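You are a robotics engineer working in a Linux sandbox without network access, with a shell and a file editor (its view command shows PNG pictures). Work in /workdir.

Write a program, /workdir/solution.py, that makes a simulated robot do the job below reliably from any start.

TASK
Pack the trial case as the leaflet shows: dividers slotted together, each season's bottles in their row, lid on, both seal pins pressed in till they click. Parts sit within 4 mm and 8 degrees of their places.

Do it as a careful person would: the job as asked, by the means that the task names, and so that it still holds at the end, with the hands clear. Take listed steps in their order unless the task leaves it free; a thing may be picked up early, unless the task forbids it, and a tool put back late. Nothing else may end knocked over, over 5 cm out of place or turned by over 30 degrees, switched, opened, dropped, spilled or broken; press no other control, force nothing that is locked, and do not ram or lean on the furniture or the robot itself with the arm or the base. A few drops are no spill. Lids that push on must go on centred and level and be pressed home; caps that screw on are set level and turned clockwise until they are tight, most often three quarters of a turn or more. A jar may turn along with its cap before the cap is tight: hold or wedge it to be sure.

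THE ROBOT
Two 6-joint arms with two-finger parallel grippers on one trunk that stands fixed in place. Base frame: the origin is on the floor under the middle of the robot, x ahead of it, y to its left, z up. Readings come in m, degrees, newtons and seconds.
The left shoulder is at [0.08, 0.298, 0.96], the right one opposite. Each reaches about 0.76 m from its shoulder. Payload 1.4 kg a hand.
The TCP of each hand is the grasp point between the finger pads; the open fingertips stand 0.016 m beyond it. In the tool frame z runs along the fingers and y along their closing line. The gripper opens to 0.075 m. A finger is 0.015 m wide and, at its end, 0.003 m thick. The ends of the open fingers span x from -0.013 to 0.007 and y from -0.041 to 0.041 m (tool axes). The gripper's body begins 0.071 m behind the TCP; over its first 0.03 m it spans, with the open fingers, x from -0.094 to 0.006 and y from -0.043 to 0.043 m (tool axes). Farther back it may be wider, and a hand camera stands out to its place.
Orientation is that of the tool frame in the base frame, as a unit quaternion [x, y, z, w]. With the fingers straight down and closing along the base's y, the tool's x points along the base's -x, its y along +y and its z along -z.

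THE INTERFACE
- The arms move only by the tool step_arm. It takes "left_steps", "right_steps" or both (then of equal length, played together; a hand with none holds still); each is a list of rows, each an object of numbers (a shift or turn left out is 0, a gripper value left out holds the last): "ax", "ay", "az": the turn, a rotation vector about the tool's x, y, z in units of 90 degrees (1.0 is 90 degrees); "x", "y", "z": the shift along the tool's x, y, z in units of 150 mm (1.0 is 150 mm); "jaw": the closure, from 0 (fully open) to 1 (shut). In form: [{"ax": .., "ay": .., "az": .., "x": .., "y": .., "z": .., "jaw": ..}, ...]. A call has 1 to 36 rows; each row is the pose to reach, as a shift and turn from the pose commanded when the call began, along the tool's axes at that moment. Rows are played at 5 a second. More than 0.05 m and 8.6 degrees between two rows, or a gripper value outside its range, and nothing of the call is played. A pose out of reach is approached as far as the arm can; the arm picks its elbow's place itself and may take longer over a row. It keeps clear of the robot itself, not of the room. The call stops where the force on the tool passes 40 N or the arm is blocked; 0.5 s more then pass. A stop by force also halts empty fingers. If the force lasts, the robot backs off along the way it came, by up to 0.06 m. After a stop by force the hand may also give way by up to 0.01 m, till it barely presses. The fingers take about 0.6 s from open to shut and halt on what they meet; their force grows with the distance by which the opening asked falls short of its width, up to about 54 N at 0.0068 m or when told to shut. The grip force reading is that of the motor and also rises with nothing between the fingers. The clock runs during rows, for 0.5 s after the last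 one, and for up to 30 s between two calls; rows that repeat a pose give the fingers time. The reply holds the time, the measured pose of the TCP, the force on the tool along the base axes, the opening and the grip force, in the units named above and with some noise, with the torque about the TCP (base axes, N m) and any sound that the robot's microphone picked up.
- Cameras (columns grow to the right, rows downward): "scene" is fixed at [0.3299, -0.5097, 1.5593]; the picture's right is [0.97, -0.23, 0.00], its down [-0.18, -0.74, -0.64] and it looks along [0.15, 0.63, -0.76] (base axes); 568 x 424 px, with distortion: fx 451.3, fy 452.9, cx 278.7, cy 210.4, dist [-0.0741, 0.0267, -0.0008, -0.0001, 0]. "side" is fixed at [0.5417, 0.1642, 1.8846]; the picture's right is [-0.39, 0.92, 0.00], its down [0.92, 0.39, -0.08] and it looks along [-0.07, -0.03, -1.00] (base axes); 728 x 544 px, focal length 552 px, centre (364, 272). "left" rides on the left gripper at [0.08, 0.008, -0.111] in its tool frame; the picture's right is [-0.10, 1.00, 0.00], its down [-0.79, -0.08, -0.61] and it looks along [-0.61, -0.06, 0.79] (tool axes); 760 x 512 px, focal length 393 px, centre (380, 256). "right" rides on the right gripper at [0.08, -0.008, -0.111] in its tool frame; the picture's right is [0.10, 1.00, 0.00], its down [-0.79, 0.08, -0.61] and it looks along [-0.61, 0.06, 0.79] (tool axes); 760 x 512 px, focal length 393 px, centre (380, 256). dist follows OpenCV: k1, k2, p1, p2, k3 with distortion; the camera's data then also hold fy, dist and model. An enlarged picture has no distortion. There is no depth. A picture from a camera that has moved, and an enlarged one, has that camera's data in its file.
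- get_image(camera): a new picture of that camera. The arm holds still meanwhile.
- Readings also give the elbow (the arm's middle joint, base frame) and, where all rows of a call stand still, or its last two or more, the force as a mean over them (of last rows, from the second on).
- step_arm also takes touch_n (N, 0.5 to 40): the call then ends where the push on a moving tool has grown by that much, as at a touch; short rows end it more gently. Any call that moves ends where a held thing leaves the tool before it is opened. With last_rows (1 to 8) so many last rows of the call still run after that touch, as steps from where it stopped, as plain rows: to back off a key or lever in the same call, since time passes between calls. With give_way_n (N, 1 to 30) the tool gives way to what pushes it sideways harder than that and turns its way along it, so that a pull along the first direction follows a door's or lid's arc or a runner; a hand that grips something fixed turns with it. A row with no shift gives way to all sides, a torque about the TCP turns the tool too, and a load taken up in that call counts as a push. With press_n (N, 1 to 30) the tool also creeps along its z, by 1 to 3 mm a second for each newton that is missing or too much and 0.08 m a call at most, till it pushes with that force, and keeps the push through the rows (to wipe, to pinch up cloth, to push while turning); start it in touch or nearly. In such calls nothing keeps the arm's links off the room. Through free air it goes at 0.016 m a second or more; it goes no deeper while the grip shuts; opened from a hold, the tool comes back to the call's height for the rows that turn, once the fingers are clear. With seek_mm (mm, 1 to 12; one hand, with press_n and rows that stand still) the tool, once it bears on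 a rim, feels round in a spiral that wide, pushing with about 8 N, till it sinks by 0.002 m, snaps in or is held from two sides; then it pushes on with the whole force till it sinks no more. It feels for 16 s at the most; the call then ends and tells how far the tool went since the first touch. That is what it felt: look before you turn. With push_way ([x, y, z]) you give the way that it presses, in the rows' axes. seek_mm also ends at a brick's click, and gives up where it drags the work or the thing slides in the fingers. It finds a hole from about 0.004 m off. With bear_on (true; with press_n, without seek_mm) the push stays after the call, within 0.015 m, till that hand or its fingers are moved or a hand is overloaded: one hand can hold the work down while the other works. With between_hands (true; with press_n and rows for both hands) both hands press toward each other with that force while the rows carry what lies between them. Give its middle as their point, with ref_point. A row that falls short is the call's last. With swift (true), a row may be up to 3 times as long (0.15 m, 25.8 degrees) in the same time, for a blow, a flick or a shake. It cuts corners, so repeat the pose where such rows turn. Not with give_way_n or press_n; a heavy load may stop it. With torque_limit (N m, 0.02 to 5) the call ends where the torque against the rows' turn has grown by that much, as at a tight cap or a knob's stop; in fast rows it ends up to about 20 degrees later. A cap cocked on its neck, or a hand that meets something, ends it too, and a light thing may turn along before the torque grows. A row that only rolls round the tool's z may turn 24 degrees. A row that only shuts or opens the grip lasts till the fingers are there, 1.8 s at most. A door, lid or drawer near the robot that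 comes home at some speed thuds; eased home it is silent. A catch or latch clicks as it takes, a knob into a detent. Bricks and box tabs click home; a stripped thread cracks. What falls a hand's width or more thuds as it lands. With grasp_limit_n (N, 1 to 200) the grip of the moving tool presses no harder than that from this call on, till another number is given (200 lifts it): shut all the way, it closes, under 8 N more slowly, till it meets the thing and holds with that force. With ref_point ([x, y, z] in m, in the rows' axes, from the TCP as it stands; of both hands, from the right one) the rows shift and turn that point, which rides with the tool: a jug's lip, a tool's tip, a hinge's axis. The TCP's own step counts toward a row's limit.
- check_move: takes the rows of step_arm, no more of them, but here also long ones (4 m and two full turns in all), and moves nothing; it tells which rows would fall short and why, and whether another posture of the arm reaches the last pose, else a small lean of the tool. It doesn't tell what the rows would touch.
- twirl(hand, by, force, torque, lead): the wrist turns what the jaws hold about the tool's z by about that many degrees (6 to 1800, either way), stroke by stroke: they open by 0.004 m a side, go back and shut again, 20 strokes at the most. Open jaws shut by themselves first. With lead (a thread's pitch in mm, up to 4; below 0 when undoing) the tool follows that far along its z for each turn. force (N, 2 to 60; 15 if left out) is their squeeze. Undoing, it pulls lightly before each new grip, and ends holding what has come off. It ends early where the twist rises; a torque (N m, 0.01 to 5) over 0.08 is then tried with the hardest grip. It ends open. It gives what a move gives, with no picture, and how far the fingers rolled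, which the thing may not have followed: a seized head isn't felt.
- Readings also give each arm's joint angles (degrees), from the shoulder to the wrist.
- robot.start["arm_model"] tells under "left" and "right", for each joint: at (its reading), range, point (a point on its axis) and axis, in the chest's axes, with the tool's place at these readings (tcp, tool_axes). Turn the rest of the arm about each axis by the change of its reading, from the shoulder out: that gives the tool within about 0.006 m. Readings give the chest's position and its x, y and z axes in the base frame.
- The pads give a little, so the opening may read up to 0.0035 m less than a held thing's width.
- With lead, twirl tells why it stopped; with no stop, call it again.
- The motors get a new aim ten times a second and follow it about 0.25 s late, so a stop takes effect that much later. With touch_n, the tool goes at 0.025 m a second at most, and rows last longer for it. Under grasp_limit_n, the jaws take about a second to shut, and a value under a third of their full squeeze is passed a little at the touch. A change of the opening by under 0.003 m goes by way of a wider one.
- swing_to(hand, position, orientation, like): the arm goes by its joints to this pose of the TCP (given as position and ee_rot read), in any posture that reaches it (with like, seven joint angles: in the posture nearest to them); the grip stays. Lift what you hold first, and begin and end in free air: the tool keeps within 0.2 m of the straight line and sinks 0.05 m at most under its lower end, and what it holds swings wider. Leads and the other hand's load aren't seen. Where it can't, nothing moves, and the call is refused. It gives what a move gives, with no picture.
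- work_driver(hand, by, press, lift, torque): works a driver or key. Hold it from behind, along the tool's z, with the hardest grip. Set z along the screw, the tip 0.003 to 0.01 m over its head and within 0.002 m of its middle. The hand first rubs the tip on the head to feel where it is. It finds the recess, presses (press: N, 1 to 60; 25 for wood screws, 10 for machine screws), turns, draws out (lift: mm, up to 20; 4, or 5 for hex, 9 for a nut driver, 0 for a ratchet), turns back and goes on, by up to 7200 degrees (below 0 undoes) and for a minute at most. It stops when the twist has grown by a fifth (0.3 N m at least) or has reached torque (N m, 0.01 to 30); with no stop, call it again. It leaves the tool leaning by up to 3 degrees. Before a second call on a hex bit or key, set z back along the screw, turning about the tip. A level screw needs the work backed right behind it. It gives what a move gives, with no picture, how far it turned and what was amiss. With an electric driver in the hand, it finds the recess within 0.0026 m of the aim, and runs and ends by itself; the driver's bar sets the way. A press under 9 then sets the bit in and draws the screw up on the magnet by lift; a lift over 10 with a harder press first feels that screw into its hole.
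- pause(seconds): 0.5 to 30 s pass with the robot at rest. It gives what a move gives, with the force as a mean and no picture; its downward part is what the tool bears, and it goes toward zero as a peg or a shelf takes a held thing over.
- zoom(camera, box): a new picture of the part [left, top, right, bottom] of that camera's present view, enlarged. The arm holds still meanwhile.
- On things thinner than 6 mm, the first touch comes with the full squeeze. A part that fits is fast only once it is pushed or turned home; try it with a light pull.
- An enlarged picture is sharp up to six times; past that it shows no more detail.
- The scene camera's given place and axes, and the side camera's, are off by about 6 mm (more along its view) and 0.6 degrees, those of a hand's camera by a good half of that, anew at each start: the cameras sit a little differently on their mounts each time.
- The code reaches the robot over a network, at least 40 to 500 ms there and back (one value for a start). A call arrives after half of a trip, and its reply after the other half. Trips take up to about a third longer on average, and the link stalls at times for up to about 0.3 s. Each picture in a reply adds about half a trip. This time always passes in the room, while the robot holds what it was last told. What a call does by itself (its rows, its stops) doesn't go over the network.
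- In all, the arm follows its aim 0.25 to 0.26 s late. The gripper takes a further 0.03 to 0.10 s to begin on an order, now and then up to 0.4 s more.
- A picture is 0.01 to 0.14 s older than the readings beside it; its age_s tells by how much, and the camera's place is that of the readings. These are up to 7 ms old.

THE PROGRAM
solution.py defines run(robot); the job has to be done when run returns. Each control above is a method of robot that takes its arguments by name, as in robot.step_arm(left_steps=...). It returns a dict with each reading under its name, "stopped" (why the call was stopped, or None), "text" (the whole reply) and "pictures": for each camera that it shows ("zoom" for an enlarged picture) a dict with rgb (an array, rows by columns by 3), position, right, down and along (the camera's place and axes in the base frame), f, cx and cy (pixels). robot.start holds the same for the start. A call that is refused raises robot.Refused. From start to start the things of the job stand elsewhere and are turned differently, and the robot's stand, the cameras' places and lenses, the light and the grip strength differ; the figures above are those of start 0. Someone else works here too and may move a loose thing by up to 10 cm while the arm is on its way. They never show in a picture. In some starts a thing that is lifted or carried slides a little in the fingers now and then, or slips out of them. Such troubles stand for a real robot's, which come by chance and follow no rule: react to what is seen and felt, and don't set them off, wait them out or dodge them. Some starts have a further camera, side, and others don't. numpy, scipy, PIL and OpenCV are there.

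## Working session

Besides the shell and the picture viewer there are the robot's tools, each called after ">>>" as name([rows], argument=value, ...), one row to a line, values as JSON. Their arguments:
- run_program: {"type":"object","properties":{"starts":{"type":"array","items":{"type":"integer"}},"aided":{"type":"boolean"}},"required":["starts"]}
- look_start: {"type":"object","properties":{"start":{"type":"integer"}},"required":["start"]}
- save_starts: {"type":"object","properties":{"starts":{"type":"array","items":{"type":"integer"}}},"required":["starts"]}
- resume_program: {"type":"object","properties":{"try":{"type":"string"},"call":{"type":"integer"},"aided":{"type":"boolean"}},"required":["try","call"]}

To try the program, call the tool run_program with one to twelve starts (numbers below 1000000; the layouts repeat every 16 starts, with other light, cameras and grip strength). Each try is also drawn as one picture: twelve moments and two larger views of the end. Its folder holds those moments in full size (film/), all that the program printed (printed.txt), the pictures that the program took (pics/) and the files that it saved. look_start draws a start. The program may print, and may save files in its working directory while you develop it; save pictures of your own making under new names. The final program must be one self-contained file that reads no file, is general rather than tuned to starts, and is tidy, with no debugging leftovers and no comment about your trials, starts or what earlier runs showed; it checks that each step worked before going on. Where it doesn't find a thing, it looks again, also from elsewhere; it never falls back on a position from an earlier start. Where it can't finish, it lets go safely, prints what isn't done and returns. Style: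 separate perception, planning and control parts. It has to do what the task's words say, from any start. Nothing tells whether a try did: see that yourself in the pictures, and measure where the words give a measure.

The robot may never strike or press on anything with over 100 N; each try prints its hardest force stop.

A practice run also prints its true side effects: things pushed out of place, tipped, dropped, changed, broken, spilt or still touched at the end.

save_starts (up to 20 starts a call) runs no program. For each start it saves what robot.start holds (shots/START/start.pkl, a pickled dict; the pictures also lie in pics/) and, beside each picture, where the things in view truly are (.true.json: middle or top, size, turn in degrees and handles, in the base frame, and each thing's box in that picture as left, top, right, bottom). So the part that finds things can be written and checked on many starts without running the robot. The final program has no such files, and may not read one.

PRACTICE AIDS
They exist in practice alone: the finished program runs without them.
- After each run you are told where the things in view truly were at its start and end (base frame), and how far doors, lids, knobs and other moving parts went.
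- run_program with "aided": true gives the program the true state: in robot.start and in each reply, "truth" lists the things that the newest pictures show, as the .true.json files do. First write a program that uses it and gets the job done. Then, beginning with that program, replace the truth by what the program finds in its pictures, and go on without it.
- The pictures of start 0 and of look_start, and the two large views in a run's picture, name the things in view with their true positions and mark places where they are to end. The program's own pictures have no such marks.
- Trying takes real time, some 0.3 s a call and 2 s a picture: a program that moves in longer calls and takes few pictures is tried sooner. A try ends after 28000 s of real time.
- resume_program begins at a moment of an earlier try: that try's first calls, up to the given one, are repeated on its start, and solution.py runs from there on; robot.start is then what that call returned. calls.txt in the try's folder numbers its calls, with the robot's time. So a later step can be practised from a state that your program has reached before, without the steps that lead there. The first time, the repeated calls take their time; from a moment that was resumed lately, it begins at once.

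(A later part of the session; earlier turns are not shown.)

```bash
cd /workdir && cat src/g_planning.py
```

```text
# ======================================================================================
# Planning: clearance, routes, viewpoints and grips
# ======================================================================================


@dataclass
class Move:
    """One pick and place."""
    cost: float
    part: Part = None
    arm: object = None
    approach: np.ndarray = None  # the tool in the part's frame, before the fingers shut
    hold: np.ndarray = None  # the part in the tool's frame, once they have
    goal: np.ndarray = None
    final: bool = True

    def __lt__(self, other):
        return self.cost < other.cost


class Planner:
    """Chooses poses and ways for the arms among the parts, which it shares with the job."""

    def __init__(self, arms, parts):
        self.arms = arms
        self.parts = parts
        self.ground = None  # triangles between the things as first found, where there is sure to be bench

    def other(self, arm):
        return next(other for other in self.arms if other is not arm)

    def blocks(self, *ignored):
        return [CHEST] + [block for part in self.parts if part not in ignored for block in part.blocks]

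    @staticmethod
    def balls(arm, tools, opening):
        hand, hand_radii = hand_balls(arm.side, opening)
        links, link_radii = arm.linkage.balls(tools)
        return np.concatenate([carry(tools, hand), links], -2), np.r_[hand_radii, link_radii]

    def gap(self, middles, radii, *ignored):
        """For each row of balls, the least distance to the bench and all that stands on it (0.05 m at most)."""
        least = np.minimum((middles[..., 2] - radii).min(-1) - BENCH + 2 * MM, 0.05)
        low = middles[..., 2] - radii < BENCH + 0.13
        rows, low_radii = np.nonzero(low)[0], np.broadcast_to(radii, low.shape)[low]
        for block in self.blocks(*ignored):
            if block.half.max() > 0.15:
                least = np.minimum(least, (block.distance(middles) - radii).min(-1))
            else:
                np.minimum.at(least, rows, block.distance(middles[low]) - low_radii)
        return least

    def clearance(self, arm, tools, opening, *ignored):
        return self.gap(*self.balls(arm, tools, opening), arm.load, *ignored)

    def apart(self, arm, tools, other_tool):
        """How far the arm, at each of these tool frames, keeps from the other arm."""
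        middles, radii = self.balls(arm, tools, FULL_OPENING)
        others, other_radii = self.balls(self.other(arm), other_tool, FULL_OPENING)
        return np.min([(norm(middles - middle) - radii - radius).min(-1)
                       for middle, radius in zip(others, other_radii)], axis=0)

    def raised(self, arm, tools, extra):
        """The tool frames, lifted till the hand and its load pass over everything on the bench."""
        middles, radii = self.balls(arm, tools, arm.opening)
        lack = BENCH + 0.145 + extra - (middles[..., 2] - radii).min(-1)
        if arm.load:
            lack = np.maximum(lack, BENCH + 0.125 + extra - carry(tools, arm.load_points)[..., 2].min(-1))
        return shifted(tools, np.maximum(lack, 0)[..., None] * EZ)

    def detour(self, arm, goal, radius, extra):
        """Up, in to a radius about the arm's foot, round by the joints, out again and down."""
        ends = self.raised(arm, np.array([arm.tool, goal]), extra)
        out = (ends[:, :3, 3] - arm.linkage.foot) * [1, 1, 0]
        surplus = np.maximum(norm(out) - max(radius, norm(out).min()), 0)
        joints = arm.linkage.joints(arm.aim(shifted(ends, -surplus[:, None] * unit(out))))
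        swing = arm.linkage.tools(np.linspace(*joints, int(np.ptp(joints, axis=0).max() / (3 * DEG)) + 2))
        swing = self.raised(arm, arm.calibration.true(swing), extra)
        return (between(arm.tool, ends[0], 25 * MM) + paced([ends[0], *swing, ends[1]]) + [ends[1]]
                + between(ends[1], goal, 20 * MM))

    def route(self, arm, goal):
        """Tool frames that lead from where the hand is to the goal, clear of all things."""
        def room(way):
            way = arm.calibration.true(arm.aim(np.array(way)))
            gaps = [self.clearance(arm, way, arm.opening), self.apart(arm, way, self.other(arm).tool) - 0.03]
            if arm.load:
                gaps.append(self.gap(carry(way, arm.load_points), 0.0, arm.load))
            gaps = np.min(gaps, axis=0)
            return gaps.min() - min(gaps[0] - 2 * MM, gaps[-1] - 2 * MM, 15 * MM)

        ways = []
        for radius, extra in ((0.55, 0), (0.42, 0), (0.3, 0.03), (0.55, 0.07)):
            ways.append(self.detour(arm, goal, radius, extra))
            if room(ways[-1]) > 0:
                return ways[-1]
        return max(ways, key=room)

    @staticmethod
    def aloft(arm, yaw=60, height=0.08, tilt=10):
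        """A tool frame high up near the arm's foot, headed outward by the yaw. The defaults park the hand."""
        yaw = yaw * np.sign(arm.linkage.foot[1])
        return pose(arm.linkage.foot + rot(yaw * DEG * EZ) @ [0.235 + 0.15 * np.sin(tilt * DEG), 0, height], hand_axes(yaw, tilt))

    def viewpoints(self, arm, target, distances, tilts=(0, 10, 20, 30)):
        """Comfortable tool frames from which the hand's camera has the target in clear view."""
        axes = np.array([hand_axes(yaw, tilt) for yaw in range(-135, 136, 15) for tilt in tilts])
        tools = np.concatenate([pose(target - axes @ (CAMERA + distance * GAZE), axes) for distance in distances])
        ahead = tools[:, 0, 3] > CHEST.frame[0, 3] + CHEST.half[0] + 0.04
        tools = tools[ahead & (arm.linkage.ease(arm.calibration.aim(tools)) > 0.4)]
        return tools[self.clearance(arm, tools, FULL_OPENING) > 0.03]

    def calibration_poses(self, arm, case, count):
        """High viewpoints of the case that tell most about the arm's errors, in a handy order."""
        tools = self.viewpoints(arm, carry(case.frame, 0.05 * EZ), (0.25, 0.3, 0.35, 0.42), (0, 12, 24, 36))
        tools = tools[tools[:, 2, 3] > BENCH + 0.16]
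        slopes = inverse(spread(1, 0.25)) @ arm.calibration.slopes(tools)
        covariance, chosen = arm.calibration.covariance, []
        for _ in range(count):
            expected = slopes @ covariance @ np.swapaxes(slopes, 1, 2) + np.eye(6)
            best = np.argmax(np.linalg.slogdet(expected)[1] - 8 * norm(tools[:, :3, 3] - case.frame[:3, 3]))
            covariance = covariance - covariance @ slopes[best].T @ inverse(expected[best]) @ slopes[best] @ covariance
            chosen.append(tools[best])
            slopes[best] = 0
        return sorted(chosen, key=lambda tool: arm.linkage.joints(tool)[5])

    def screened(self, tools, target, *ignored):
        """From which of the tool frames something hides the target from the hand's camera."""
        eyes = carry(tools, [CAMERA])[:, 0]
        return np.any([block.screens(target, eyes, 3 * MM) for block in self.blocks(*ignored)
                       if block.distance(target) > 5 * MM], axis=0)

    def overview(self, target, distances, count=1):
        """Arms and tool frames that look at a place: the first steeply and squarely, the others from other sides."""
        options = []
        for arm in self.arms:
            tools = self.viewpoints(arm, target, distances)
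            tools = tools[tools[:, 2, 3] > BENCH + 0.16]
            costs = (lean_of(tools @ pose(axes=FINGERS_DOWN)) + 0.3 * np.abs(arm.linkage.joints(tools)[:, 5])
                     + norm(target - arm.linkage.foot) + 2 * self.screened(tools, target + 0.02 * EZ))
            options += zip(costs, itertools.repeat(arm), tools)
        chosen = []
        while options and len(chosen) < count:
            chosen.append(min(options, key=lambda option: option[0])[1:])
            options = [option for option in options if norm((option[2] - chosen[-1][1])[:3, :3] @ GAZE) > 0.55]
        return chosen

    def approach_view(self, move):
        """A tool frame from which the hand sees the part that it is to take: right over the grip if that will do."""
        arm, part = move.arm, move.part
        over = shifted(part.frame @ move.approach, 45 * MM * EZ)
        tools = np.concatenate([over[None], self.viewpoints(arm, part.middle, (0.2, 0.25))])
        target = carry(part.frame @ inverse(move.hold), 7 * MM * EZ) - 5 * MM * EZ
        costs = norm(arm.linkage.joints(tools) - arm.linkage.joints(over)) + 10 * self.screened(tools, target, part)
        return tools[np.argmin(costs)]

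    def side_view(self, arm, target):
        """A tool frame from which the arm sees the target past the other hand, and across that hand's line of sight."""
        holder = self.other(arm)
        tools = np.concatenate([arm.tool[None], self.viewpoints(arm, target, (0.26, 0.32, 0.4), (10, 20, 30, 40))])
        sights = carry(tools, [CAMERA])[:, 0] - target
        middles, radii = self.balls(holder, holder.tool, holder.opening)
        bulk = middles[radii > 0] - target
        blocked = (norm(np.cross(unit(sights)[:, None], bulk)) < radii[radii > 0] + 0.03) & (sights @ bulk.T > 0)
        costs = (3 * norm(sights) + 3 * (blocked.any(1) | self.screened(tools, target, holder.load))
                 + 2 * np.abs(unit(sights)[:, 2] - 0.6) - 1.5 * np.sqrt(np.abs(unit(sights) @ holder.tool[:3, 1]))
                 + 20 * (1 + np.sum(unit(sights) * (tools[:, :3, :3] @ GAZE), 1))
                 + 100 * np.maximum(0.08 - self.apart(arm, tools, holder.tool), 0))
        costs[0] -= 0.25
        return tools[np.argmin(costs)]

    def strain(self, arm, part, tools, steadiness):
        """How awkward it is to hold the part with the tool at each frame and to lift it: infinite if it can't be done.

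        Steadiness weighs how far the wrist is from standing over the TCP, which makes it yield sideways to a push.
        """
        shape, tools = tools.shape[:-2], tools.reshape(-1, 4, 4)
        costs = np.full(len(tools), np.inf)
        usable = np.flatnonzero((arm.linkage.ease(tools) > -0.5) & (tools[:, 2, 2] < -0.2))
        aims = arm.calibration.aim(tools[usable])
        ease = np.minimum(arm.linkage.ease(aims), arm.linkage.ease(shifted(aims, part.kind.rise * EZ)))
        usable, aims, ease = usable[ease > 0.1], aims[ease > 0.1], ease[ease > 0.1]
        middles, radii = self.balls(arm, tools[usable], part.kind.width + part.kind.slack)
        room = np.min([self.gap(middles + lift * MM * EZ, radii, part) for lift in (0, 15, 35, 70)], axis=0)
        wrist = (arm.linkage.joints(aims) - arm.linkage.limits.mean(1))[:, 4:] / DEG
        slant = np.arccos(aims[:, 2, :3] @ unit(arm.linkage.crossing))
        posture = steadiness * slant ** 2 + np.sum((wrist / [90, 180]) ** 2, 1)
        costs[usable] = np.where(room > 2 * MM, posture + 3 * np.exp(-ease / 0.3) + 4 * np.exp(-room / (5 * MM)), np.inf)
        return costs.reshape(shape)

    def grip_options(self, part, frames, steadiness, swivels=(0,)):
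        """For each frame of the part, and each grip of each arm: the least strain, and the tool frame that has it."""
        options = []
        for frame, arm in itertools.product(frames, self.arms):
            tools = frame @ part.kind.symmetries @ part.kind.grips[:, None]
            tools = np.concatenate([nudged(tools, np.r_[0, 0, 0, swivel * DEG * EZ]) for swivel in swivels], 1)
            costs = self.strain(arm, part, tools, steadiness) + np.repeat(np.abs(swivels) / 40, len(part.kind.symmetries))
            options.append((costs.min(1), tools[np.arange(len(tools)), costs.argmin(1)]))
        costs, tools = zip(*options)
        return np.reshape(costs, (len(frames), -1)), np.reshape(tools, (len(frames), -1, 4, 4))

    def first_move(self, part, goal, rests=(), direct=True):
        """The first of up to three moves that take the part to the goal by way of the rests, with the cost of all."""
        pick_costs, picks = self.grip_options(part, [part.frame, *rests], 1, part.kind.swivels)
        place_costs, places = self.grip_options(part, [goal, *rests], 3)
        legs = (pick_costs[:, None] + place_costs).min(-1)
        legs[:, 1:] = 0.6 * legs[:, 1:] + 1
        onward = (legs[1:] + np.r_[0, legs[1:, 0]]).min(1)
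        totals = legs[0] + np.r_[0 if direct else np.inf, onward]
        stop = np.argmin(totals)
        best = np.argmin(pick_costs[0] + place_costs[stop])
        side, grip = divmod(best, len(part.kind.grips))
        hold = inverse(part.kind.grips[grip])
        return Move(totals[stop], part, self.arms[side], inverse(part.frame) @ picks[0, best], hold,
                    places[stop, best] @ hold, stop == 0)

    def free_spots(self, part, count):
        """Frames on the bench with room for the part, where both arms reach best."""
        spots = grid(*BENCH_AREA, 20 * MM, BENCH)
        spots = spots[self.ground.find_simplex(spots[:, :2]) >= 0]
        room = np.min([block.distance(spots + 10 * MM * EZ) for block in self.blocks(part)], axis=0)
        room -= max(norm(block.frame[:2, 3]) + block.half[:2].max() for block in part.kind.blocks)
        reach = np.array([norm((spots - arm.linkage.foot)[:, :2]) for arm in self.arms])
        worth = np.where(room > 25 * MM, 2 * np.minimum(room, 0.07) - reach.max(0) - reach.min(0), -np.inf)
        frames = []
        while np.isfinite(worth.max()) and len(frames) < count:
            frames.append(pose(spots[np.argmax(worth)]))
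            worth[norm(spots - frames[-1][:3, 3]) < 0.07] = -np.inf
        return frames

    def resting_places(self, part):
        """Frames at which the part may stand for a while: in its stand, or on the bench."""
        if part.kind not in STANDS:
            return self.free_spots(part, 8)
        stand, places = STANDS[part.kind]
        frames = [other.frame @ pose(np.array(place) * MM) for other in self.parts if other.kind is stand for place in places]
        taken = np.array([other.frame[:3, 3] for other in self.parts if other.kind is not stand and other is not part])
        return [frame for frame in frames if norm(taken - frame[:3, 3]).min() > 20 * MM]

    def lying_places(self, part):
        """Frames at which a round part may lie on the bench."""
        if part.kind.probes is None:
            return []
        return [spot @ frame for spot in self.free_spots(part, 2) for frame in resting_frames(part.kind)[2::2]]

    def next_move(self, parts, goal):
        """The easiest move that brings one of the parts to the goal, or nearer to it."""
        kind = parts[0].kind
        move = min(self.first_move(part, goal) for part in parts)
        if move.cost > 4 and kind is not LID:
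            move = min(self.first_move(part, goal, self.resting_places(part)) for part in parts)
        if move.cost > 9 and kind.probes is not None:
            move = self.first_move(move.part, goal, self.resting_places(move.part) + self.lying_places(move.part))
        return move

    def drag(self, lid):
        """The arm, tool frame and shift that draw the lid nearer, or None.

        Only a pad has the grip for it, so the hand is rolled: one finger lies on the lid, the other hangs beside it.
        """
        arm = min(self.arms, key=lambda arm: norm(lid.middle - arm.linkage.foot))
        shifts = np.vstack([length * circle(24) for length in (0.03, 0.05, 0.075)])
        room = self.gap(carry(lid.frame, lid.kind.bulk) + 0.8 * shifts[:, None] + 10 * MM * EZ, 0.0, lid)
        shift = shifts[np.argmin(norm(lid.middle + shifts - arm.linkage.foot) + 10 * np.maximum(11 * MM - room, 0))]
        hands = np.array([pose(axes=hand_axes(yaw, tilt)) @ spins(roll) @ pose(-PAD_CORNER * [1, np.sign(roll), 1])
                          for yaw in range(-90, 91, 10) for tilt in (60, 65) for roll in (-70, -55, 55, 70)])
        spots = carry(lid.frame, [(x * MM, y * MM, 55.5 * MM) for x in (-58, 58) for y in (-82, 82)])
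        tools = np.concatenate([shifted(hands, spot) for spot in spots])
        margins = [1.5 * self.clearance(arm, shifted(tools, 12 * MM * EZ), DRAG_OPENING)]
        for way in (shifted(tools, share * shift) for share in (0, 0.5, 1)):
            margins += [self.clearance(arm, way, DRAG_OPENING, lid), 0.025 * arm.linkage.ease(arm.calibration.aim(way))]
        margins = np.min(margins, axis=0)
        return (arm, tools[margins.argmax()], shift) if margins.max() > 6 * MM else None

    def way_out(self, arm):
        """A move that frees the hand of its load: at a resting place, or else lying on the bench."""
        part = arm.load
        rests = self.resting_places(part)
        goals = np.array(rests + self.lying_places(part))[:, None] @ part.kind.symmetries
        costs = self.strain(arm, part, goals @ inverse(arm.hold), 3)
        costs[len(rests):] += 5
        return Move(costs.min(), part, arm, hold=arm.hold, goal=goals.reshape(-1, 4, 4)[costs.argmin()], final=False)

    def pick_strain(self, part):
        return self.grip_options(part, [part.frame], 1)[0].min()

    def shut_in(self, case):
        """The bottles and pins that will be hard to get at once the case stands full, each with that strain."""
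        lid = Part(LID, case.frame @ LID_PLACE)
        later = Planner(self.arms, [part for part in self.parts if part.kind.grips is None] + [lid])
        strains = {part: later.pick_strain(part) for part in self.parts if part.kind.probes is not None
                   and not part.packed and norm(part.frame[:3, 3] - case.frame[:3, 3]) < 0.27}
        return {part: strain for part, strain in strains.items() if strain > 3}


def paced(frames, step=42 * MM, turn=7.5 * DEG):
    """The way through the frames, in even strides that are as long as a row may be."""
    twists = [twist_to(a, b) for a, b in zip(frames, frames[1:])]
    marks = np.cumsum([0] + [max(norm(twist[:3]) / step, norm(twist[3:]) / turn, 1e-6) for twist in twists])
    places = np.interp(np.linspace(0, marks[-1], int(marks[-1]) + 2)[1:], marks, np.arange(len(frames))) - 1e-9
    return [nudged(frames[int(place)], place % 1 * twists[int(place)]) for place in places]
```

```bash
cd /workdir && cat src/j_job.py
```

```text
# ======================================================================================
# The job
# ======================================================================================


class Job:
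    ASIDES = np.zeros((2, 3)), 1.5 * MM * circle(4), 2.5 * MM * circle(3), -2.5 * MM * circle(3)

    def __init__(self, robot):
        self.robot = robot
        readings = dict(robot.start)
        self.arms = [Arm(robot, side, readings) for side in ("left", "right")]
        self.parts = []
        self.planner = Planner(self.arms, self.parts)
        self.case = None
        self.shut_in = {}
        self.last_seen = None  # the part that went astray last
        self.scene_pose = View(robot.start["pictures"]["scene"]).pose

    def first(self, kind):
        return next(part for part in self.parts if part.kind is kind)

    def open_steps(self):
        return PACKING_ORDER[sum(part.packed for part in self.parts):]

    def wanted(self):
        """How many parts of each kind and colour are yet to be found."""
        return (collections.Counter(step[:2] for step in PACKING_ORDER)
                - collections.Counter((part.kind, part.colour) for part in self.parts))

    # ---- Getting about

    def travel(self, arm, goal, opening=None):
        """Takes the hand to the goal over all things, after parking the other hand if that is in the way."""
        if np.allclose(arm.tool, goal):
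            return
        other, way = self.planner.other(arm), self.planner.route(arm, goal)
        if not other.load and self.planner.apart(arm, np.array(way + [shifted(goal, -0.08 * EZ)]), other.tool).min() < 0.05:
            other.follow(self.planner.route(other, self.planner.aloft(other)))
            way = self.planner.route(arm, goal)
        arm.follow(way, opening)

    def park(self, *arms):
        for arm in arms:
            goal = self.planner.aloft(arm)
            if norm(arm.tool[:3, 3] - goal[:3, 3]) > 0.05:
                self.travel(arm, goal)

    # ---- Looking

    def scene_view(self):
        self.park(*self.arms)
        view = View(self.robot.get_image(camera="scene")["pictures"]["scene"])
        view.pose = self.scene_pose
        return view

    def learn(self, arm, view, method=fit_edges):
        """Improves the arm's calibration if the view shows the case well."""
        tool = view.pose @ inverse(arm.mount)
        lids = [part for part in self.parts if part.kind is LID and part.packed]
        fit = fit_camera(view, Part(CLOSED_CASE if lids else CASE, self.case.frame), tool,
                         arm.calibration.doubt(view.reading), self.planner.blocks(self.case, *lids), method)
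        if fit.matched < 60 or fit.support < 0.62:
            return False
        arm.calibration.learn(view.reading, fit.twist, fit.covariance)
        arm.set_camera(view, nudged(tool, fit.twist), fit.covariance)
        return True

    def look(self, arm):
        """A picture from the hand's camera, with the other hand masked out, and placed by the case if that shows."""
        view, other = arm.look(), self.planner.other(arm)
        for body in gripper_bodies(other.side, other.opening):
            view.hide(carry(other.tool, body))
        for middle, radius in zip(*self.planner.balls(other, other.tool, other.opening)):
            if radius:
                view.hide(middle + radius * circle(8) @ view.pose[:3, :3].T)
        self.learn(arm, view)
        return view

    def look_at(self, places, distances, count=1):
        """So many views of each place, by the hands that get there best."""
        stations = [station for place in places for station in self.planner.overview(place, distances, count)]
        views = []
        for arm, tool in sorted(stations, key=lambda station: station[0].side):
            self.park(self.planner.other(arm))
            self.travel(arm, tool, 6 * MM)
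            views.append(self.look(arm))
        return views

    def look_around(self, xs=(-0.12, 0.12), ys=(-0.52, -0.26, 0, 0.3), count=1):
        """Views that cover the bench about the case."""
        return self.look_at(carry(self.case.frame, [(x, y, 0) for y in ys for x in xs]), (0.38,), count)

    def look_again(self):
        """Views of a wider stretch of the bench, from other places and sides."""
        return self.look_around((-0.16, 0.08), (-0.6, -0.39, -0.14, 0.15, 0.42), 2)

    def sight(self, part, arms, doubt, pivot=None):
        """Measures the part's frame with the cameras of these arms. False if they show that it isn't there."""
        views = [self.look(arm) for arm in arms]
        if part.kind is PIN:
            views = [arm.close_up(view, part.middle) for arm, view in zip(arms, views)]
        for width in (1, 2.5):
            frame = locate(part, views, width * doubt, self.planner.blocks(part), pose(part.middle) if pivot is None else pivot)
            if frame is not None:
                part.frame = frame
                return True
        return False

    # ---- Finding everything

    def case_sightings(self):
        """Matches for the case, each with its view: from the scene camera, then from the hands held high."""
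        def match(view):
            return *find_by_outline(CASE, [view], range(-20, 21, 5)), view

        views = View(self.robot.start["pictures"]["scene"]), self.scene_view()
        yield from sorted(map(match, views), key=lambda found: -found[1].merit)
        for yaw, arm in itertools.product((-20, -45, 5), self.arms):
            self.park(self.planner.other(arm))
            self.travel(arm, self.planner.aloft(arm, yaw, 0.24, 55), 6 * MM)
            yield match(arm.look())

    def calibrate(self, arm):
        """Learns the camera's mount and the arm's errors from a round of pictures of the case."""
        views = []
        for tool, opening in zip(self.planner.calibration_poses(arm, self.case, 7), itertools.cycle((75, 6, 40))):
            self.travel(arm, tool, opening * MM)
            views.append(arm.look())
        arm.mount = fit_mount(arm.side, arm.mount, views[:5])
        for first in range(len(views)):
            arm.calibration = Calibration(arm.linkage)
            waiting = views[first:] + views[:first]
            for view in waiting * 2:
                if view in waiting and self.learn(arm, arm.placed(view), search_edges):
                    waiting.remove(view)
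            if len(waiting) < 3:
                return views
        raise Mishap(f"the {arm.side} hand's camera doesn't find the case")

    def calibrate_both(self):
        """Calibrates the arms on the case, and brings its place into line with their readings. Gives their views."""
        left, right = self.arms
        left_views = self.calibrate(left)
        shift = left.calibration.take_stand_shift()
        for part in self.parts:
            part.frame = shifted(part.frame, -shift)
        self.scene_pose = shifted(self.scene_pose, -shift)
        self.park(left)
        right_views = self.calibrate(right)
        self.park(right)
        return [*map(left.placed, left_views), *map(right.placed, right_views)]

    def get_ready(self):
        """Finds the case and the leaflet behind it, and calibrates the arms. Gives the views that this took."""
        for self.case, fit, view in self.case_sightings():
            if fit.support > 0.35:
                behind = carry(self.case.frame, [(0.12, -0.3, 0), (0.35, 0.2, 0)])
                self.parts[:] = self.case, find_by_outline(LEAFLET, [view], range(-21, 22, 3), area=behind)[0]
                with contextlib.suppress(Mishap):
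                    return self.calibrate_both()
                for arm in self.arms:
                    arm.calibration = Calibration(arm.linkage)
        raise Mishap("the case isn't to be found")

    def find_stand(self, kind, area, views):
        """Finds the rack or the pin holder in the views, to which it adds more if need be."""
        for more in (list, self.look_again):
            views += more()
            part, fit = find_by_outline(kind, views, range(-10, 11, 5), self.planner.blocks(), area)
            if fit.support > 0.42:
                self.parts.append(part)
                return True
        return False

    def survey(self):
        """Finds everything on the bench."""
        earlier, views, scene = self.get_ready(), self.look_around(), self.scene_view()
        fit = fit_camera(scene, self.case, scene.pose, spread(7, 0.6), method=search_edges)
        scene.pose = self.scene_pose = nudged(scene.pose, fit.twist)
        leaflet = self.first(LEAFLET)
        leaflet.frame, _ = fit_part(leaflet, best_views(leaflet, views + [scene], 4), ON_BENCH, method=search_edges)
        if not self.find_stand(RACK, BENCH_AREA, views + [scene]):
            raise Mishap("the dividers aren't to be found")
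        self.find_stand(HOLDER, carry(self.case.frame, [(-0.2, -0.05, 0), (-0.1, 0.05, 0)]), views + [scene])
        self.parts += [Part(kind, self.first(RACK).frame @ pose((x * MM, 0, 6 * MM))) for x, kind in RACK_SLOTS]
        self.find_lid(views + [scene])
        self.parts += find_by_colour(self.wanted(), earlier + views, self.parts)
        if self.wanted():
            self.search()
        self.planner.ground = Delaunay([part.frame[:2, 3] for part in self.parts])
        self.shut_in = self.planner.shut_in(self.case)

    def find_lid(self, views):
        lid, fit = find_by_outline(LID, views, range(0, 180, 7), self.planner.blocks())
        if fit.support > 0.45:
            self.parts.append(lid)

    def find_parts(self, views):
        """Finds what it can of the wanted parts: at their place in the case, in their stand or on the bench."""
        for kind, colour in self.wanted():
            places = [self.case.frame @ place for *step, place in self.open_steps()[:1] if step == [kind, colour]]
            places += self.planner.resting_places(Part(kind, np.eye(4))) if kind in STANDS else []
            if places:
                part, fit = find_among(kind, places, views, self.planner.blocks())
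                if fit.support > 0.72 and (not colour or shows_colour(part, colour, views)):
                    self.parts.append(Part(kind, part.frame, colour))
        if self.wanted()[LID, None]:
            self.find_lid(views + [self.scene_view()])
        self.parts += find_by_colour(self.wanted(), views, self.parts)

    def search(self):
        """Looks for the wanted parts: where one was last seen, then all over the bench, then from still more sides."""
        lost, views = self.last_seen, []
        places = [np.r_[lost.middle[:2], BENCH]] if lost else []
        for more in (lambda: self.look_at(places, (0.32, 0.38), 3), self.look_around, self.look_again):
            views += more()
            if views:
                self.find_parts(views)
            if not self.wanted():
                break
        self.last_seen = None

    # ---- Moving a part

    def grasp(self, move):
        arm, part, kind = move.arm, move.part, move.part.kind
        if not np.isfinite(move.cost):
            raise Missing(part, "is out of reach")
        self.travel(arm, self.planner.approach_view(move), kind.width + kind.slack)
        if not self.sight(part, [arm], spread(kind.scatter, (0.5, 0.5, 3 + 5 * lean_of(part.frame)))):
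            raise Missing(part, "isn't where it was")
        tool = part.frame @ move.approach
        if norm(twist_to(arm.tool, tool) * [1, 1, 0, 0.1, 0.1, 0.1]) > 25 * MM:
            self.travel(arm, shifted(tool, 45 * MM * EZ))
        arm.hover(shifted(tool, 24 * MM * EZ), 2 * MM)
        arm.settle(tool)
        arm.set_fingers(0)
        if not max(kind.width - 4 * MM, MM) < arm.opening < kind.width + 2 * MM:
            arm.set_fingers(kind.width + kind.slack)
            raise Missing(part, "isn't between the fingers")
        arm.load = part
        arm.hold = nudged(np.eye(4), twist_to(inverse(tool) @ arm.tool, np.eye(4)) * [1, 0, 1, 0, 1, 0]) @ move.hold

    def release(self, arm):
        arm.relax()
        kind, arm.load = arm.load.kind, None
        arm.set_fingers(kind.width + min(kind.slack, 14 * MM))
        arm.rise(40 * MM)

    def measure_hold(self, arm, viewers):
        """Measures how the load sits in the fingers. Tells whether it shows."""
        shows = self.sight(arm.load, viewers, spread((4, 1.5, 4), (1.5, 5, 1.5)), arm.tool @ pose(7 * MM * EZ))
        arm.hold = inverse(arm.tool) @ arm.load.frame
        return shows

    def place(self, move):
        """Sets the load down at the goal while the other hand watches from the side, and looks where it has got to."""
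        arm, other, part, kind = move.arm, self.planner.other(move.arm), move.part, move.part.kind
        viewers = [arm, other] if kind is PIN else [other, arm]

        def tool(height):
            return shifted(move.goal, height * EZ) @ inverse(arm.hold)

        self.travel(arm, tool(kind.rise + 5 * MM))
        self.travel(other, self.planner.side_view(other, part.frame[:3, 3]), FULL_OPENING)
        for attempt, asides in enumerate(self.ASIDES):
            if not self.measure_hold(arm, viewers):
                raise Mishap(f"the {kind.name} doesn't show in the fingers")
            if move.final and self.planner.clearance(arm, tool(0)[None], arm.opening) < -MM:
                raise Mishap(f"the {kind.name} has turned too far in the fingers")
            arm.hover(tool(kind.rise), 2.5 * MM)
            seated = arm.insert(tool(0), asides, kind.force * (1 + 0.25 * attempt))
            if seated and kind is PIN:
                arm.relax()
                seated = self.measure_hold(arm, viewers) and part.rests_at(move.goal)
            if seated:
                self.release(arm)
                if not self.sight(part, viewers, spread(2, 1.5)):
                    raise Missing(part, "isn't where it was set down")
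                return
            arm.follow(between(arm.tool, tool(kind.rise + 5 * MM), 10 * MM))
        raise Mishap(f"the {kind.name} doesn't go in")

    def seal(self, pin, goal):
        """Takes the pin that stands in its hole in the steadiest grip, and presses it in."""
        move = self.planner.first_move(pin, goal)
        self.grasp(move)
        move.arm.press_home()
        self.release(move.arm)
        if not (self.sight(pin, [move.arm], spread(2, 1.5)) or pin.clicked):
            raise Missing(pin, "has left its hole")
        if not (pin.clicked or pin.rests_at(goal) and pin.frame[2, 3] < goal[2, 3] - MM):
            raise Mishap("the pin didn't click")
        pin.frame = goal

    def draw_near(self, lid, arm, tool, shift):
        """Slides the lid toward the robot with a finger on its top; it has to be found again afterwards."""
        self.travel(arm, shifted(tool, 20 * MM * EZ), DRAG_OPENING)
        self.forget(lid)
        arm.lower(shifted(tool, -8 * MM * EZ), 2.5, 8 * MM)
        arm.slide(shift, 5.5)
        arm.rise(60 * MM)

    def forget(self, part):
        self.parts.remove(part)
        self.last_seen = part

    def early_move(self):
        """A move that fetches a part from behind the case while that is still easy, if there is one."""
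        for part, later in self.shut_in.items():
            if part in self.parts and self.planner.pick_strain(part) < later - 1:
                place = next(place for _, colour, place in self.open_steps() if colour == part.colour)
                move = self.planner.first_move(part, self.case.frame @ place, self.planner.resting_places(part), False)
                if np.isfinite(move.cost):
                    return move
        return None

    def advance(self):
        """Makes the next move of the packing order."""
        kind, colour, place = self.open_steps()[0]
        goal = self.case.frame @ place
        if self.last_seen or self.wanted()[kind, colour]:
            self.search()
        parts = [part for part in self.parts if part.kind is kind and part.colour == colour and not part.packed]
        if not parts:
            raise Mishap(f"no {kind.name} is to be found")
        parts = [part for part in parts if norm((part.middle - goal[:3, 3])[:2]) < 30 * MM] or parts
        part = parts[0]
        if not part.rests_at(goal):
            move = self.early_move() or self.planner.next_move(parts, goal)
            drag = kind is LID and move.cost > 7 and self.planner.drag(part)
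            if drag:
                self.draw_near(part, *drag)
                return
            part = move.part
            self.grasp(move)
            self.shut_in.pop(part, None)
            move.arm.rise(30 * MM)
            self.place(move)
            if not move.final:
                return
        if kind is PIN:
            self.seal(part, goal)
        if not part.rests_at(goal):
            raise Mishap(f"the {kind.name} isn't seated")
        part.packed = True

    def recover(self, mishap):
        """Frees the hands, and forgets the place of a part that has gone astray."""
        if isinstance(mishap, Missing):
            self.forget(mishap.part)
        for arm in self.arms:
            if arm.load:
                self.place(self.planner.way_out(arm))

    def pack(self):
        """Works through the packing order, and tries again after mishaps till a step has taken too many moves."""
        tries, mishap = collections.Counter(), None
        while self.open_steps():
            tries[len(self.open_steps())] += 1
            if max(tries.values()) > 10:
                raise mishap or Mishap("the moves lead nowhere")
            try:
                if mishap:
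                    self.recover(mishap)
                mishap = None
                self.advance()
            except Mishap as trouble:
                mishap = trouble

    def let_go(self, arm):
        """Lowers the load by feel at a resting place, and opens the fingers."""
        tool = self.planner.way_out(arm).goal @ inverse(arm.hold)
        self.travel(arm, shifted(tool, arm.load.kind.rise * EZ))
        arm.lower(tool, 3, 10 * MM)
        self.release(arm)

    def withdraw(self):
        """Frees the hands and parks them."""
        for arm in self.arms * 2:
            with contextlib.suppress(Mishap):
                if arm.load:
                    self.let_go(arm)
                self.park(arm)


def run(robot):
    job = Job(robot)
    try:
        job.survey()
        job.pack()
    except Mishap as mishap:
        print(f"Stopped: {mishap}.")
    job.withdraw()
    undone = [f"{colour or ''} {kind.name}".strip() for kind, colour, _ in job.open_steps()]
    print(f"Not packed: {', '.join(undone)}." if undone else "The case is packed and sealed.")
```

```bash
cd /workdir && cat src/h_control.py && cat src/c_models.py
```

```text
# ======================================================================================
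# Control
# ======================================================================================


class Mishap(Exception):
    """A step went wrong; it may be tried again."""


class Missing(Mishap):
    """A part isn't where it should be, and has to be looked for."""

    def __init__(self, part, what):
        super().__init__(f"the {part.kind.name} {what}")
        self.part = part


class Arm:
    """One arm with its gripper and camera. Tool frames are true ones; readings and commands are the motors' own."""

    ROCKING = np.outer([0.7, -0.7, 0.6, -0.5, 0.4, -0.3, 0.2, -0.1, 0], [0.8, 1, -1, 1, 1, 1]) * DEG

    def __init__(self, robot, side, readings):
        self.robot, self.side, self.readings = robot, side, readings
        self.linkage = Linkage(robot.start, side)
        self.calibration = Calibration(self.linkage)
        self.command = self.reading
        self.mount = inverse(self.reading) @ View(robot.start["pictures"][side]).pose
        self.load = None
        self.hold = np.eye(4)

    def read(self, name):
        return self.readings[f"{self.side}_{name}"]

    @property
    def reading(self):
        return pose(self.read("position"), Rotation.from_quat(self.read("ee_rot")).as_matrix())

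    @property
    def tool(self):
        return self.calibration.true(self.reading)

    @property
    def opening(self):
        return self.read("width")

    @property
    def load_points(self):
        """Points on the held part's bulk, in the tool frame."""
        return carry(self.hold, self.load.kind.bulk)

    @property
    def weight(self):
        return self.load.kind.weight if self.load else 0.0

    @property
    def push(self):
        """The force with which hand and load bear down."""
        return self.read("wrist_force")[2] + self.weight

    def aim(self, tools):
        return self.linkage.within_reach(self.calibration.aim(tools))

    def bearing(self, readings, force):
        """The commands at which the arm comes to these readings while it bears down with a force."""
        return self.linkage.within_reach(nudged(readings, (self.weight - force) * self.linkage.give(readings)))

    def play(self, commands, opening=None):
        """Sends the commanded frames as rows, and notes what became of the load."""
        frames = [self.command, *commands]
        frames = [frame for a, b in zip(frames, frames[1:]) for frame in between(a, b, 48 * MM, 8.4 * DEG)] + frames[-1:]
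        for first in range(0, len(frames), 36):
            chunk = np.array(frames[first:first + 36])
            steps = inverse(self.command) @ chunk
            numbers = np.c_[steps[:, :3, 3] / 0.15, rotvec(steps[:, :3, :3]) / (90 * DEG)]
            rows = [dict(zip(("x", "y", "z", "ax", "ay", "az"), row)) for row in numbers.tolist()]
            if opening is not None:
                rows[0]["jaw"] = float(np.clip(1 - opening / FULL_OPENING, 0, 1))
            try:
                reply = self.robot.step_arm(**{f"{self.side}_steps": rows})
            except self.robot.Refused as refusal:
                raise Mishap(f"the {self.side} arm refused a move: {refusal}") from refusal
            self.readings.update(reply)
            self.command = self.reading if reply["stopped"] else chunk[-1]
            part = self.load
            if part and self.opening < 0.25 * part.kind.width:
                self.load = None
                raise Missing(part, "left the fingers")
            if part:
                part.frame = self.tool @ self.hold
                part.clicked |= any(sound in str(reply.get("heard")) for sound in ("snap", "click"))
            if reply["stopped"]:
                raise Mishap(f"the {self.side} arm {reply['stopped']}")

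    def follow(self, tools, opening=None):
        """Moves through free air."""
        aims = self.aim(np.array(tools))
        self.play(self.bearing(aims, 0), opening)
        lag = twist_to(self.reading, aims[-1])
        if norm(lag[:3]) > 14 * MM or norm(lag[3:]) > 3 * DEG:
            self.command = self.reading

    def head_for(self, tool, step=10 * MM):
        """Goes straight for the frame, allowing for how far the arm now rests off its command."""
        goal = self.linkage.within_reach(nudged(self.command, twist_to(self.reading, self.aim(tool))))
        self.play(between(self.command, goal, step, 3 * DEG))

    def miss(self, tool):
        """How far the hand is off the frame. Its height matters less."""
        return norm(twist_to(self.tool, tool) * [1, 1, 0.5, 0.08, 0.08, 0.08])

    def settle(self, tool, tolerance=1.3 * MM):
        """Brings the hand onto the frame by small corrections."""
        for _ in range(5):
            if self.miss(tool) > tolerance:
                self.head_for(tool, 6 * MM)

    def hover(self, tool, tolerance=1.3 * MM):
        """Brings the hand onto the frame in free air. Rocking the joints, less and less, cancels their friction."""
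        self.head_for(tool)
        command = self.bearing(self.aim(tool), 0)
        for _ in range(3):
            if self.miss(tool) > tolerance:
                self.play(self.linkage.within_reach(self.linkage.tools(self.linkage.joints(command) + self.ROCKING)))
                command = self.linkage.within_reach(nudged(command, twist_to(self.reading, self.aim(tool))))

    def rise(self, height):
        self.follow(between(self.tool, shifted(self.tool, height * EZ), 10 * MM))

    def relax(self):
        """Takes the strain out of the arm where it is."""
        self.play(between(self.command, self.bearing(self.reading, self.weight), 15 * MM))

    def lower(self, tool, force, stage):
        """Goes down past the frame in stages, till something bears the hand. Gives the height that is left."""
        for _ in range(14):
            left = self.tool[2, 3] - tool[2, 3]
            self.head_for(pose(tool[:3, 3] + max(left - stage, -4 * MM) * EZ, self.tool[:3, :3]), 5 * MM)
            left = self.tool[2, 3] - tool[2, 3]
            if left < -MM or self.push > min(force, 1.8 + 0.8 * max(left, 0) / MM):
                break
        return left

    def insert(self, tool, asides, force):
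        """Lowers the load into its seat; where it catches, backs off and tries a little aside. Tells if it went in."""
        kind = self.load.kind
        height = kind.mouth
        for aside in asides:
            steer = self.hover if height > kind.mouth - 10 * MM else self.settle
            steer(shifted(tool, aside + (height + 5 * MM) * EZ))
            height = self.lower(shifted(tool, aside), force, min(14 * MM, 0.4 * kind.mouth))
            if height < 4.5 * MM:
                return True
            if height < kind.mouth - 15 * MM:
                tool = pose(tool[:3, 3], self.tool[:3, :3])
            self.rise(4 * MM)
        return False

    def press_home(self):
        """Bears straight down on the load, harder and harder till it clicks."""
        seat = self.reading
        for _ in range(10):
            drift = twist_to(self.reading, seat) * [1, 1, 0, 1, 1, 1]
            self.play([nudged(self.command, 0.7 * drift - 3.5 * self.linkage.give(seat))])
            if self.load.clicked or self.push > 28 or seat[2, 3] - self.reading[2, 3] > 9 * MM:
                break

    def slide(self, shift, force):
        """Draws the fingertips along while they bear down with a force."""
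        way = [self.reading] * 3 + between(self.reading, shifted(self.reading, shift), 6 * MM)
        self.play(self.bearing(np.array(way), force))
        self.relax()

    def set_fingers(self, opening):
        self.play([self.command], opening)

    def look(self):
        view = View(self.robot.get_image(camera=self.side)["pictures"][self.side])
        view.reading, view.opening = self.reading, self.opening
        return self.placed(view)

    def close_up(self, view, point):
        """An enlarged picture about a point of the view that the hand has just taken."""
        half = view.size / 2 / np.clip(norm(view.eye - point) / 0.07, 1, 6)
        middle = np.clip(view.project(point), half, view.size - half)
        frame = np.r_[middle - half, middle + half].astype(int).tolist()
        near = View(self.robot.zoom(camera=self.side, box=frame)["pictures"]["zoom"])
        scale = near.f / view.f
        near.pose, near.covariance = view.pose, view.covariance
        near.hidden = cv2.warpAffine(view.hidden, np.c_[scale * np.eye(2), near.centre - scale * view.centre],
                                     near.size.tolist(), flags=cv2.INTER_NEAREST)
        return near

    def placed(self, view):
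        """The hand's view with its true camera pose and with the gripper masked out."""
        tool, doubt = self.calibration.true(view.reading), self.calibration.doubt(view.reading)
        self.set_camera(view, tool, doubt @ doubt.T)
        view.hidden[:] = 0
        for body in gripper_bodies(self.side, view.opening):
            view.hide(carry(tool, body))
        return view

    def set_camera(self, view, tool, covariance):
        view.pose = tool @ self.mount
        carried = twist_map(tool[:3, 3], pose(view.eye))
        view.covariance = carried @ covariance @ carried.T
# ======================================================================================
# Models: the hand
# ======================================================================================

FULL_OPENING = 75 * MM
FINGERS_DOWN = np.diag([-1.0, 1.0, -1.0])
DRAG_OPENING = 50 * MM
PAD_CORNER = np.array([6 * MM, DRAG_OPENING / 2, 15 * MM])
CAMERA = np.array([80, 0, -111]) * MM
GAZE = np.array([-np.sin(23 * DEG), 0, np.cos(23 * DEG)])  # the camera's clearest line of sight past the fingers


def hand_axes(yaw=0.0, tilt=0.0):
    """Tool axes with the fingers down, then swung ahead by tilt and headed along yaw (degrees)."""
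    return rot(yaw * DEG * EZ) @ rot(-tilt * DEG * EY) @ FINGERS_DOWN


def mirrored(points, side):
    """Points of the left gripper as they are on this side: the right gripper is its mirror image."""
    return np.array(points, float) * [1, 1 if side == "left" else -1, 1]


def finger_shape(side, opening):
    """The gripper's contour as its own camera sees it, in the tool frame."""
    w = opening / 2 / MM
    lines = [((6.6, -w - 24.9, -57), (6.6, -w - 24.9, -62)), ((6.6, w + 24.9, -57), (6.6, w + 24.9, -68))]
    for s in (-1, 1):
        lines += [((6, s * (w + 3.43), 12), (6, s * (w + 6.79), -7)),
                  ((6, s * (w + 8.35), -14), (6.6, s * (w + 19.43), -42)),
                  ((6, s * (w + 0.8), 14.3), (6, s * (w + 2), 14.3))]
        if s < 0 or w > 12:
            lines.append(((-12.65, s * (w - 0.08), 6), (-45, s * (w + 1.98), -30)))
    if w > 30:
        lines += [((6.6, w - 29, -65), (6.6, w - 12, -65)), ((-0.7, -19, -71.6), (-0.7, 0, -71.6)),
                  ((2, -w - 24.9, -63.4), (-28, -w - 24.9, -63.4)), ((2, w + 24.9, -70.7), (-26, w + 24.9, -70.7))]
    if w < 4:
        lines.append(((-0.7, 30, -71.6), (-0.7, 38, -71.6)))
    shape = Shape(1.8)
    for line in lines:
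        shape.line(*mirrored(line, side), EX, EX)
    return shape


def gripper_bodies(side, opening):
    """Corners of convex pieces that cover the gripper in its camera's picture, in the tool frame."""
    w = opening / 2 / MM
    tip = [(6, 0, 15), (6, 3, 15), (-6, 0, 15), (-6, 3, 15)]
    knee = [(6, 0, -12), (6, 8, -12), (-29, 0, -12), (-29, 8, -12)]
    root = [(x, y, z) for x in (6.6, -68) for y in (0, 25) for z in (-54, -71)]
    bodies = [(np.array(piece) + [0, w, 0]) * [1, s, 1] for s in (-1, 1) for piece in (tip + knee, knee + root)]
    bodies += [corners((-10, w - 35, -72), (6.6, w + 25, -65)), corners((-94, -42, -101), (0, 42, -71))]
    return [mirrored(body, side) * MM for body in bodies]


def hand_balls(side, opening):
    """Middles and radii of balls that cover the fingers, the gripper and its camera, in the tool frame."""
    w = opening / 2 / MM
    sections = [(15, -6, 3), (9, -11, 4), (3, -15, 5), (-4, -22, 6.5), (-12, -29, 8), (-21, -37, 11),
                (-30, -45, 15), (-42, -56, 20), (-54, -76, 25), (-64, -94, 25)]
    balls = [(x, s * (w + y), z, 0) for z, back, thickness in sections for s in (-1, 1)
             for x, y in ((6, 0), (6, thickness), (back / 2, thickness), (back, thickness), (back, 0))]
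    balls += [(x, y, -86, 17) for x in (-8, -44, -80) for y in (-30, 0, 30)]
    balls += [(-44, 0, z, 32) for z in (-115, -145, -175)]
    balls += [(x, 8, -127, 8) for x in range(0, 71, 14)] + [(87, 8, -124, 22)]
    return mirrored(np.array(balls)[:, :3], side) * MM, np.array(balls)[:, 3] * MM


# ======================================================================================
# Models: the case and its parts. Origins lie in the middle of the underside, long sides along y.
# ======================================================================================

BENCH = 0.74
BENCH_AREA = (0.18, -0.65), (0.86, 0.80)
CHEST = box((-75, -443, 800), (166, 443, 865))
PITCH = 46
SEASONS = "green", "yellow", "red", "blue"


@dataclass(eq=False)
class Kind:
    """A sort of thing: its outline, its bulk, and how it is handled."""
    name: str
    shape: object
    blocks: list
    width: float = 0.0  # between the pads
    slack: float = 0.0  # how much wider the fingers open around it
    grips: np.ndarray = None  # tool frames in its own frame
    rise: float = 0.0  # height over its place in the case at which it is free to move sideways
    mouth: float = 0.0  # height over that place at which the case begins to guide it
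    force: float = 4.0  # the push beyond which it counts as caught on its way in
    weight: float = 0.0
    symmetries: np.ndarray = field(default_factory=lambda: spins([0, 180]))
    swivels: tuple = (0,)  # degrees by which the closing fingers may turn it on the bench
    scatter: tuple = (6, 6, 3)  # millimetres by which it may stand off the place where it was found
    probes: np.ndarray = None  # points that show its colour

    @property
    def bulk(self):
        """Points on its blocks."""
        lattice = np.array(list(itertools.product((-1, 0, 1), (-1, -0.5, 0, 0.5, 1), (-1, 1))))
        return np.vstack([carry(block.frame, lattice * (block.half - 0.2 * block.radius * (EX + EY)))
                          for block in self.blocks])


@dataclass(eq=False)
class Part:
    kind: Kind
    frame: np.ndarray
    colour: str = None
    packed: bool = False
    clicked: bool = False

    @property
    def blocks(self):
        return [block.moved(self.frame) for block in self.kind.blocks]

    @property
    def middle(self):
        return self.blocks[0].frame[:3, 3]

    def rests_at(self, goal):
        upright = self.frame[:3, 2] @ goal[:3, 2]
        if self.kind is PIN:
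            miss = self.frame[:3, 3] - goal[:3, 3]
            return norm(miss[:2]) < 4.5 * MM and miss[2] < 5 * MM and upright > np.cos(20 * DEG)
        return norm((self.middle - Part(self.kind, goal).middle) * [1, 1, 1.2]) < 5 * MM and upright > np.cos(8 * DEG)


def grips(points, tilts, depths=(7,)):
    """Tool frames that close along x and bring the pads, at a depth beyond the TCP, to one of the points."""
    return np.array([pose(np.array(point) * MM, hand_axes(90, tilt)) @ pose(np.array([2, 0, -depth]) * MM)
                     for point in points for tilt in tilts for depth in depths])


def rings(*circles):
    return np.vstack([radius * circle(6) + height * EZ for radius, height in circles]) * MM


def case_kind():
    shape, blocks = Shape(), []
    for s in (-1, 1):
        for out, along, inner, outer, half in ((s * EX, EY, 67.5, 71.5, 89), (s * EY, EX, 90.5, 94.6, 66)):
            for edge, face, radius in ((inner, -out, 0.65), (outer, out, 1.9)):
                shape.line(edge * out - half * along + 65.5 * EZ, edge * out + half * along + 65.5 * EZ, EZ, face, radius)
            shape.fill(inner * out - (half + 5) * along, outer * out + (half + 5) * along + 65.1 * EZ, 0.8)
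            blocks.append(box(inner * out - (half + 8) * along, (outer + 3) * out + (half + 8) * along + 65.5 * EZ))
        ear = (-15.9, s * 94.6, 46.1), (15.9, s * 134.85, 53.5)
        blocks.append(box(*ear))
        for piece in (ear, ((s * 71.5, -99.1, 49.4), (s * 75.85, 99.1, 54)), ((-71.5, s * 94.6, 49.4), (71.5, s * 99.1, 54))):
            shape.box(*piece)
        shape.hole((0, s * 122.05, 53.5), 3.37)
        for t in (-1, 1):
            shape.line((s * 71.5, t * 94.6, 13), (s * 71.5, t * 94.6, 47), s * EX, t * EY, 5)
            for gap, face in ((1.9 * t, -t), (5.05 * t, t)):
                for x in (-PITCH / 2, PITCH / 2):
                    shape.line((x + gap, s * 86.5, 13), (x + gap, s * 86.5, 55), -s * EY, face * EX)
                for y in (-PITCH, 0, PITCH):
                    shape.line((s * 63.5, y + gap, 13), (s * 63.5, y + gap, 55), -s * EX, face * EY)
    shape.line((-71.5, -60, 9.7), (-71.5, 60, 9.7), -EX, -EX)
    return Kind("case", shape, blocks + [box((-85, -108, 0), (85, 108, 10))])


def divider_kind(name, half, slots, slot_span, grip_places):
    shape = Shape(3)
    teeth = np.reshape([-half] + [slot + s * 1.9 for slot in slots for s in (-1, 1)] + [half], (-1, 2))
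    toothed, plain = (56, 0) if slot_span[1] == 56 else (0, 56)
    for s in (-1, 1):
        x = 1.5 * s
        shape.line((x, 3 - half, plain), (x, half - 3, plain), s * EX, np.sign(plain - 28) * EZ)
        for a, b in teeth:
            shape.line((x, a + 3, toothed), (x, b - 3, toothed), s * EX, np.sign(toothed - 28) * EZ)
            for y, face in ((a, -EY), (b, EY)):
                low, high = (0, 56) if abs(y) == half else slot_span
                shape.line((x, y, low + 4), (x, y, high - 4), s * EX, face)
    for a, b in teeth:
        shape.fill((-1.5, a, 0), (1.5, b, 56))
    return Kind(name, shape, [box((-1.5, -half, 0), (1.5, half, 56))], 3 * MM, 14 * MM,
                grips([(0, y, 46) for y in grip_places], range(-10, 61, 5)), 70 * MM, 61 * MM, force=8,
                scatter=(4, 1.5, 1.5))


def rack_kind():
    """The rack, outlined with the dividers that it holds."""
    shape = Shape(6)
    for x, kind in RACK_SLOTS:
        half = kind.blocks[0].half[1] / MM
        shape.box((x - 1.5, -half, 6), (x + 1.5, half, 62))
    shape.fill((-88, -45, 0), (88, 45, 22))
    return Kind("rack", shape, [box((-92, -45, 0), (92, 45, 22))])


def holder_kind():
    """The wooden block with two holes for the pins."""
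    shape = Shape(3)
    body = (-18, -50, 0), (18, 50, 18)
    shape.box(*body)
    for y in (-28, 28):
        shape.hole((0, y, 18), 3.4)
    return Kind("pin holder", shape, [box(*body)])


def lid_kind():
    shape = Shape()
    pieces = [((-75.4, -98.75, 0), (75.4, 98.75, 55.5), 1), ((-9.1, -40.1, 55.5), (9.1, 40.1, 75.7), 3.6)]
    for s in (-1, 1):
        pieces.append(((-16, s * 98.75, 0), (16, s * 135.2, 3.6), 0))
        shape.hole((0, s * 122.2, 3.6), 4.6)
    for piece in pieces:
        shape.box(*piece)
    return Kind("lid", shape, [box(*piece[:2]) for piece in pieces], 18 * MM, 57 * MM,
                grips([(0, y, 70) for y in (0, -12, -24)], range(0, 71, 5)), 58 * MM, 12 * MM,
                weight=1.9, swivels=(0, -15, 15, -30, 30, -45, 45))


def closed_case_kind():
    """The case with its lid on, drawn finely about the holes for the pins."""
    shape = Shape(6)
    shape.box((-75.5, -98.8, 49.4), (75.5, 98.8, 109), 1)
    shape.box((-9.1, -40.1, 109), (9.1, 40.1, 129.3), 3.6)
    shape.step = 1.5
    for s in (-1, 1):
        shape.box((-16, s * 98.8, 46.1), (16, s * 135, 57.3))
        shape.hole((0, s * 122.1, 57.3), 4.6)
    return Kind("case", shape, [])


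def leaflet_kind():
    """The leaflet's board, which leans back from its lower edge."""
    shape = Shape(8)
    outline = [(0, -205, 5), (0, 205, 5), (145, 205, 278), (145, -205, 278)]
    for start, end in zip(outline, outline[1:] + outline[:1]):
        shape.line(start, end, EZ, -EX)
    board = Block(pose(np.array([72, 0, 141]) * MM, rot(28 * DEG * EY)), np.array([10, 215, 165]) * MM)
    return Kind("leaflet", shape, [board])


CASE = case_kind()
LONG = divider_kind("long divider", 90, (-PITCH, 0, PITCH), (28, 56), (-25, 21))
SHORT = divider_kind("short divider", 67, (-PITCH / 2, PITCH / 2), (0, 28), (-5, 0, 4))
RACK_SLOTS = (-72, SHORT), (-36, SHORT), (0, SHORT), (36, LONG), (72, LONG)
RACK = rack_kind()
HOLDER = holder_kind()
LID = lid_kind()
CLOSED_CASE = closed_case_kind()
LEAFLET = leaflet_kind()
BOTTLE = Kind("bottle", Round([(15.5, 0), (18, 1.3), (20, 4.2), (20, 66.3), (17.7, 70.2), (10.2, 78.7), (10.2, 81.8),
                               (13, 82), (13, 96.5), (11.5, 98)]),
              [cylinder(20, 0, 73), cylinder(13, 73, 98)], 26 * MM, 13 * MM,
              grips([(0, 0, 91)], [-90, *range(-60, 71, 5), 90]), 105 * MM, 56 * MM, force=5, weight=1.2,
              symmetries=spins(range(0, 360, 15)), probes=rings((9, 97), (10, 85), (16, 68)))
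PIN = Kind("pin", Round([(1.35, 0), (2.77, 2.9), (2.77, 13), (8.36, 13.01), (8.36, 29.6), (7.95, 30.6), (7, 31)], step=1.2),
           [cylinder(8.4, 13, 31), cylinder(2.8, 0, 13)], 17 * MM, 6 * MM,
           grips([(0, 0, 23)], range(-180, 180, 5), (7, 11)), 62 * MM, 11 * MM, force=3,
           symmetries=spins(range(0, 360, 15)), probes=rings((4.5, 27), (4.5, 17)))

STANDS = {PIN: (HOLDER, [(0, -28, 6), (0, 28, 6)]),
          **{kind: (RACK, [(x, 0, 6) for x, _ in RACK_SLOTS]) for kind in (LONG, SHORT)}}
FLOOR = 4.2
PIN_CATCH = 47.5  # a pin's tip rests 2.3 mm higher before it clicks, and as much lower afterwards
LID_PLACE = pose(53.8 * MM * EZ)
PACKING_ORDER = (
    [(LONG, None, pose(np.array([x, 0, FLOOR]) * MM)) for x in (PITCH / 2, -PITCH / 2)]
    + [(SHORT, None, pose(np.array([0, y, FLOOR]) * MM) @ spins(90)) for y in (-PITCH, 0, PITCH)]
    + [(BOTTLE, colour, pose(np.array([x, (1.5 - row) * PITCH, FLOOR]) * MM))
       for row, colour in enumerate(SEASONS) for x in (PITCH, 0, -PITCH)]
    + [(LID, None, LID_PLACE)]
    + [(PIN, "orange", pose(np.array([0, y, PIN_CATCH]) * MM)) for y in (122.05, -122.05)])
```

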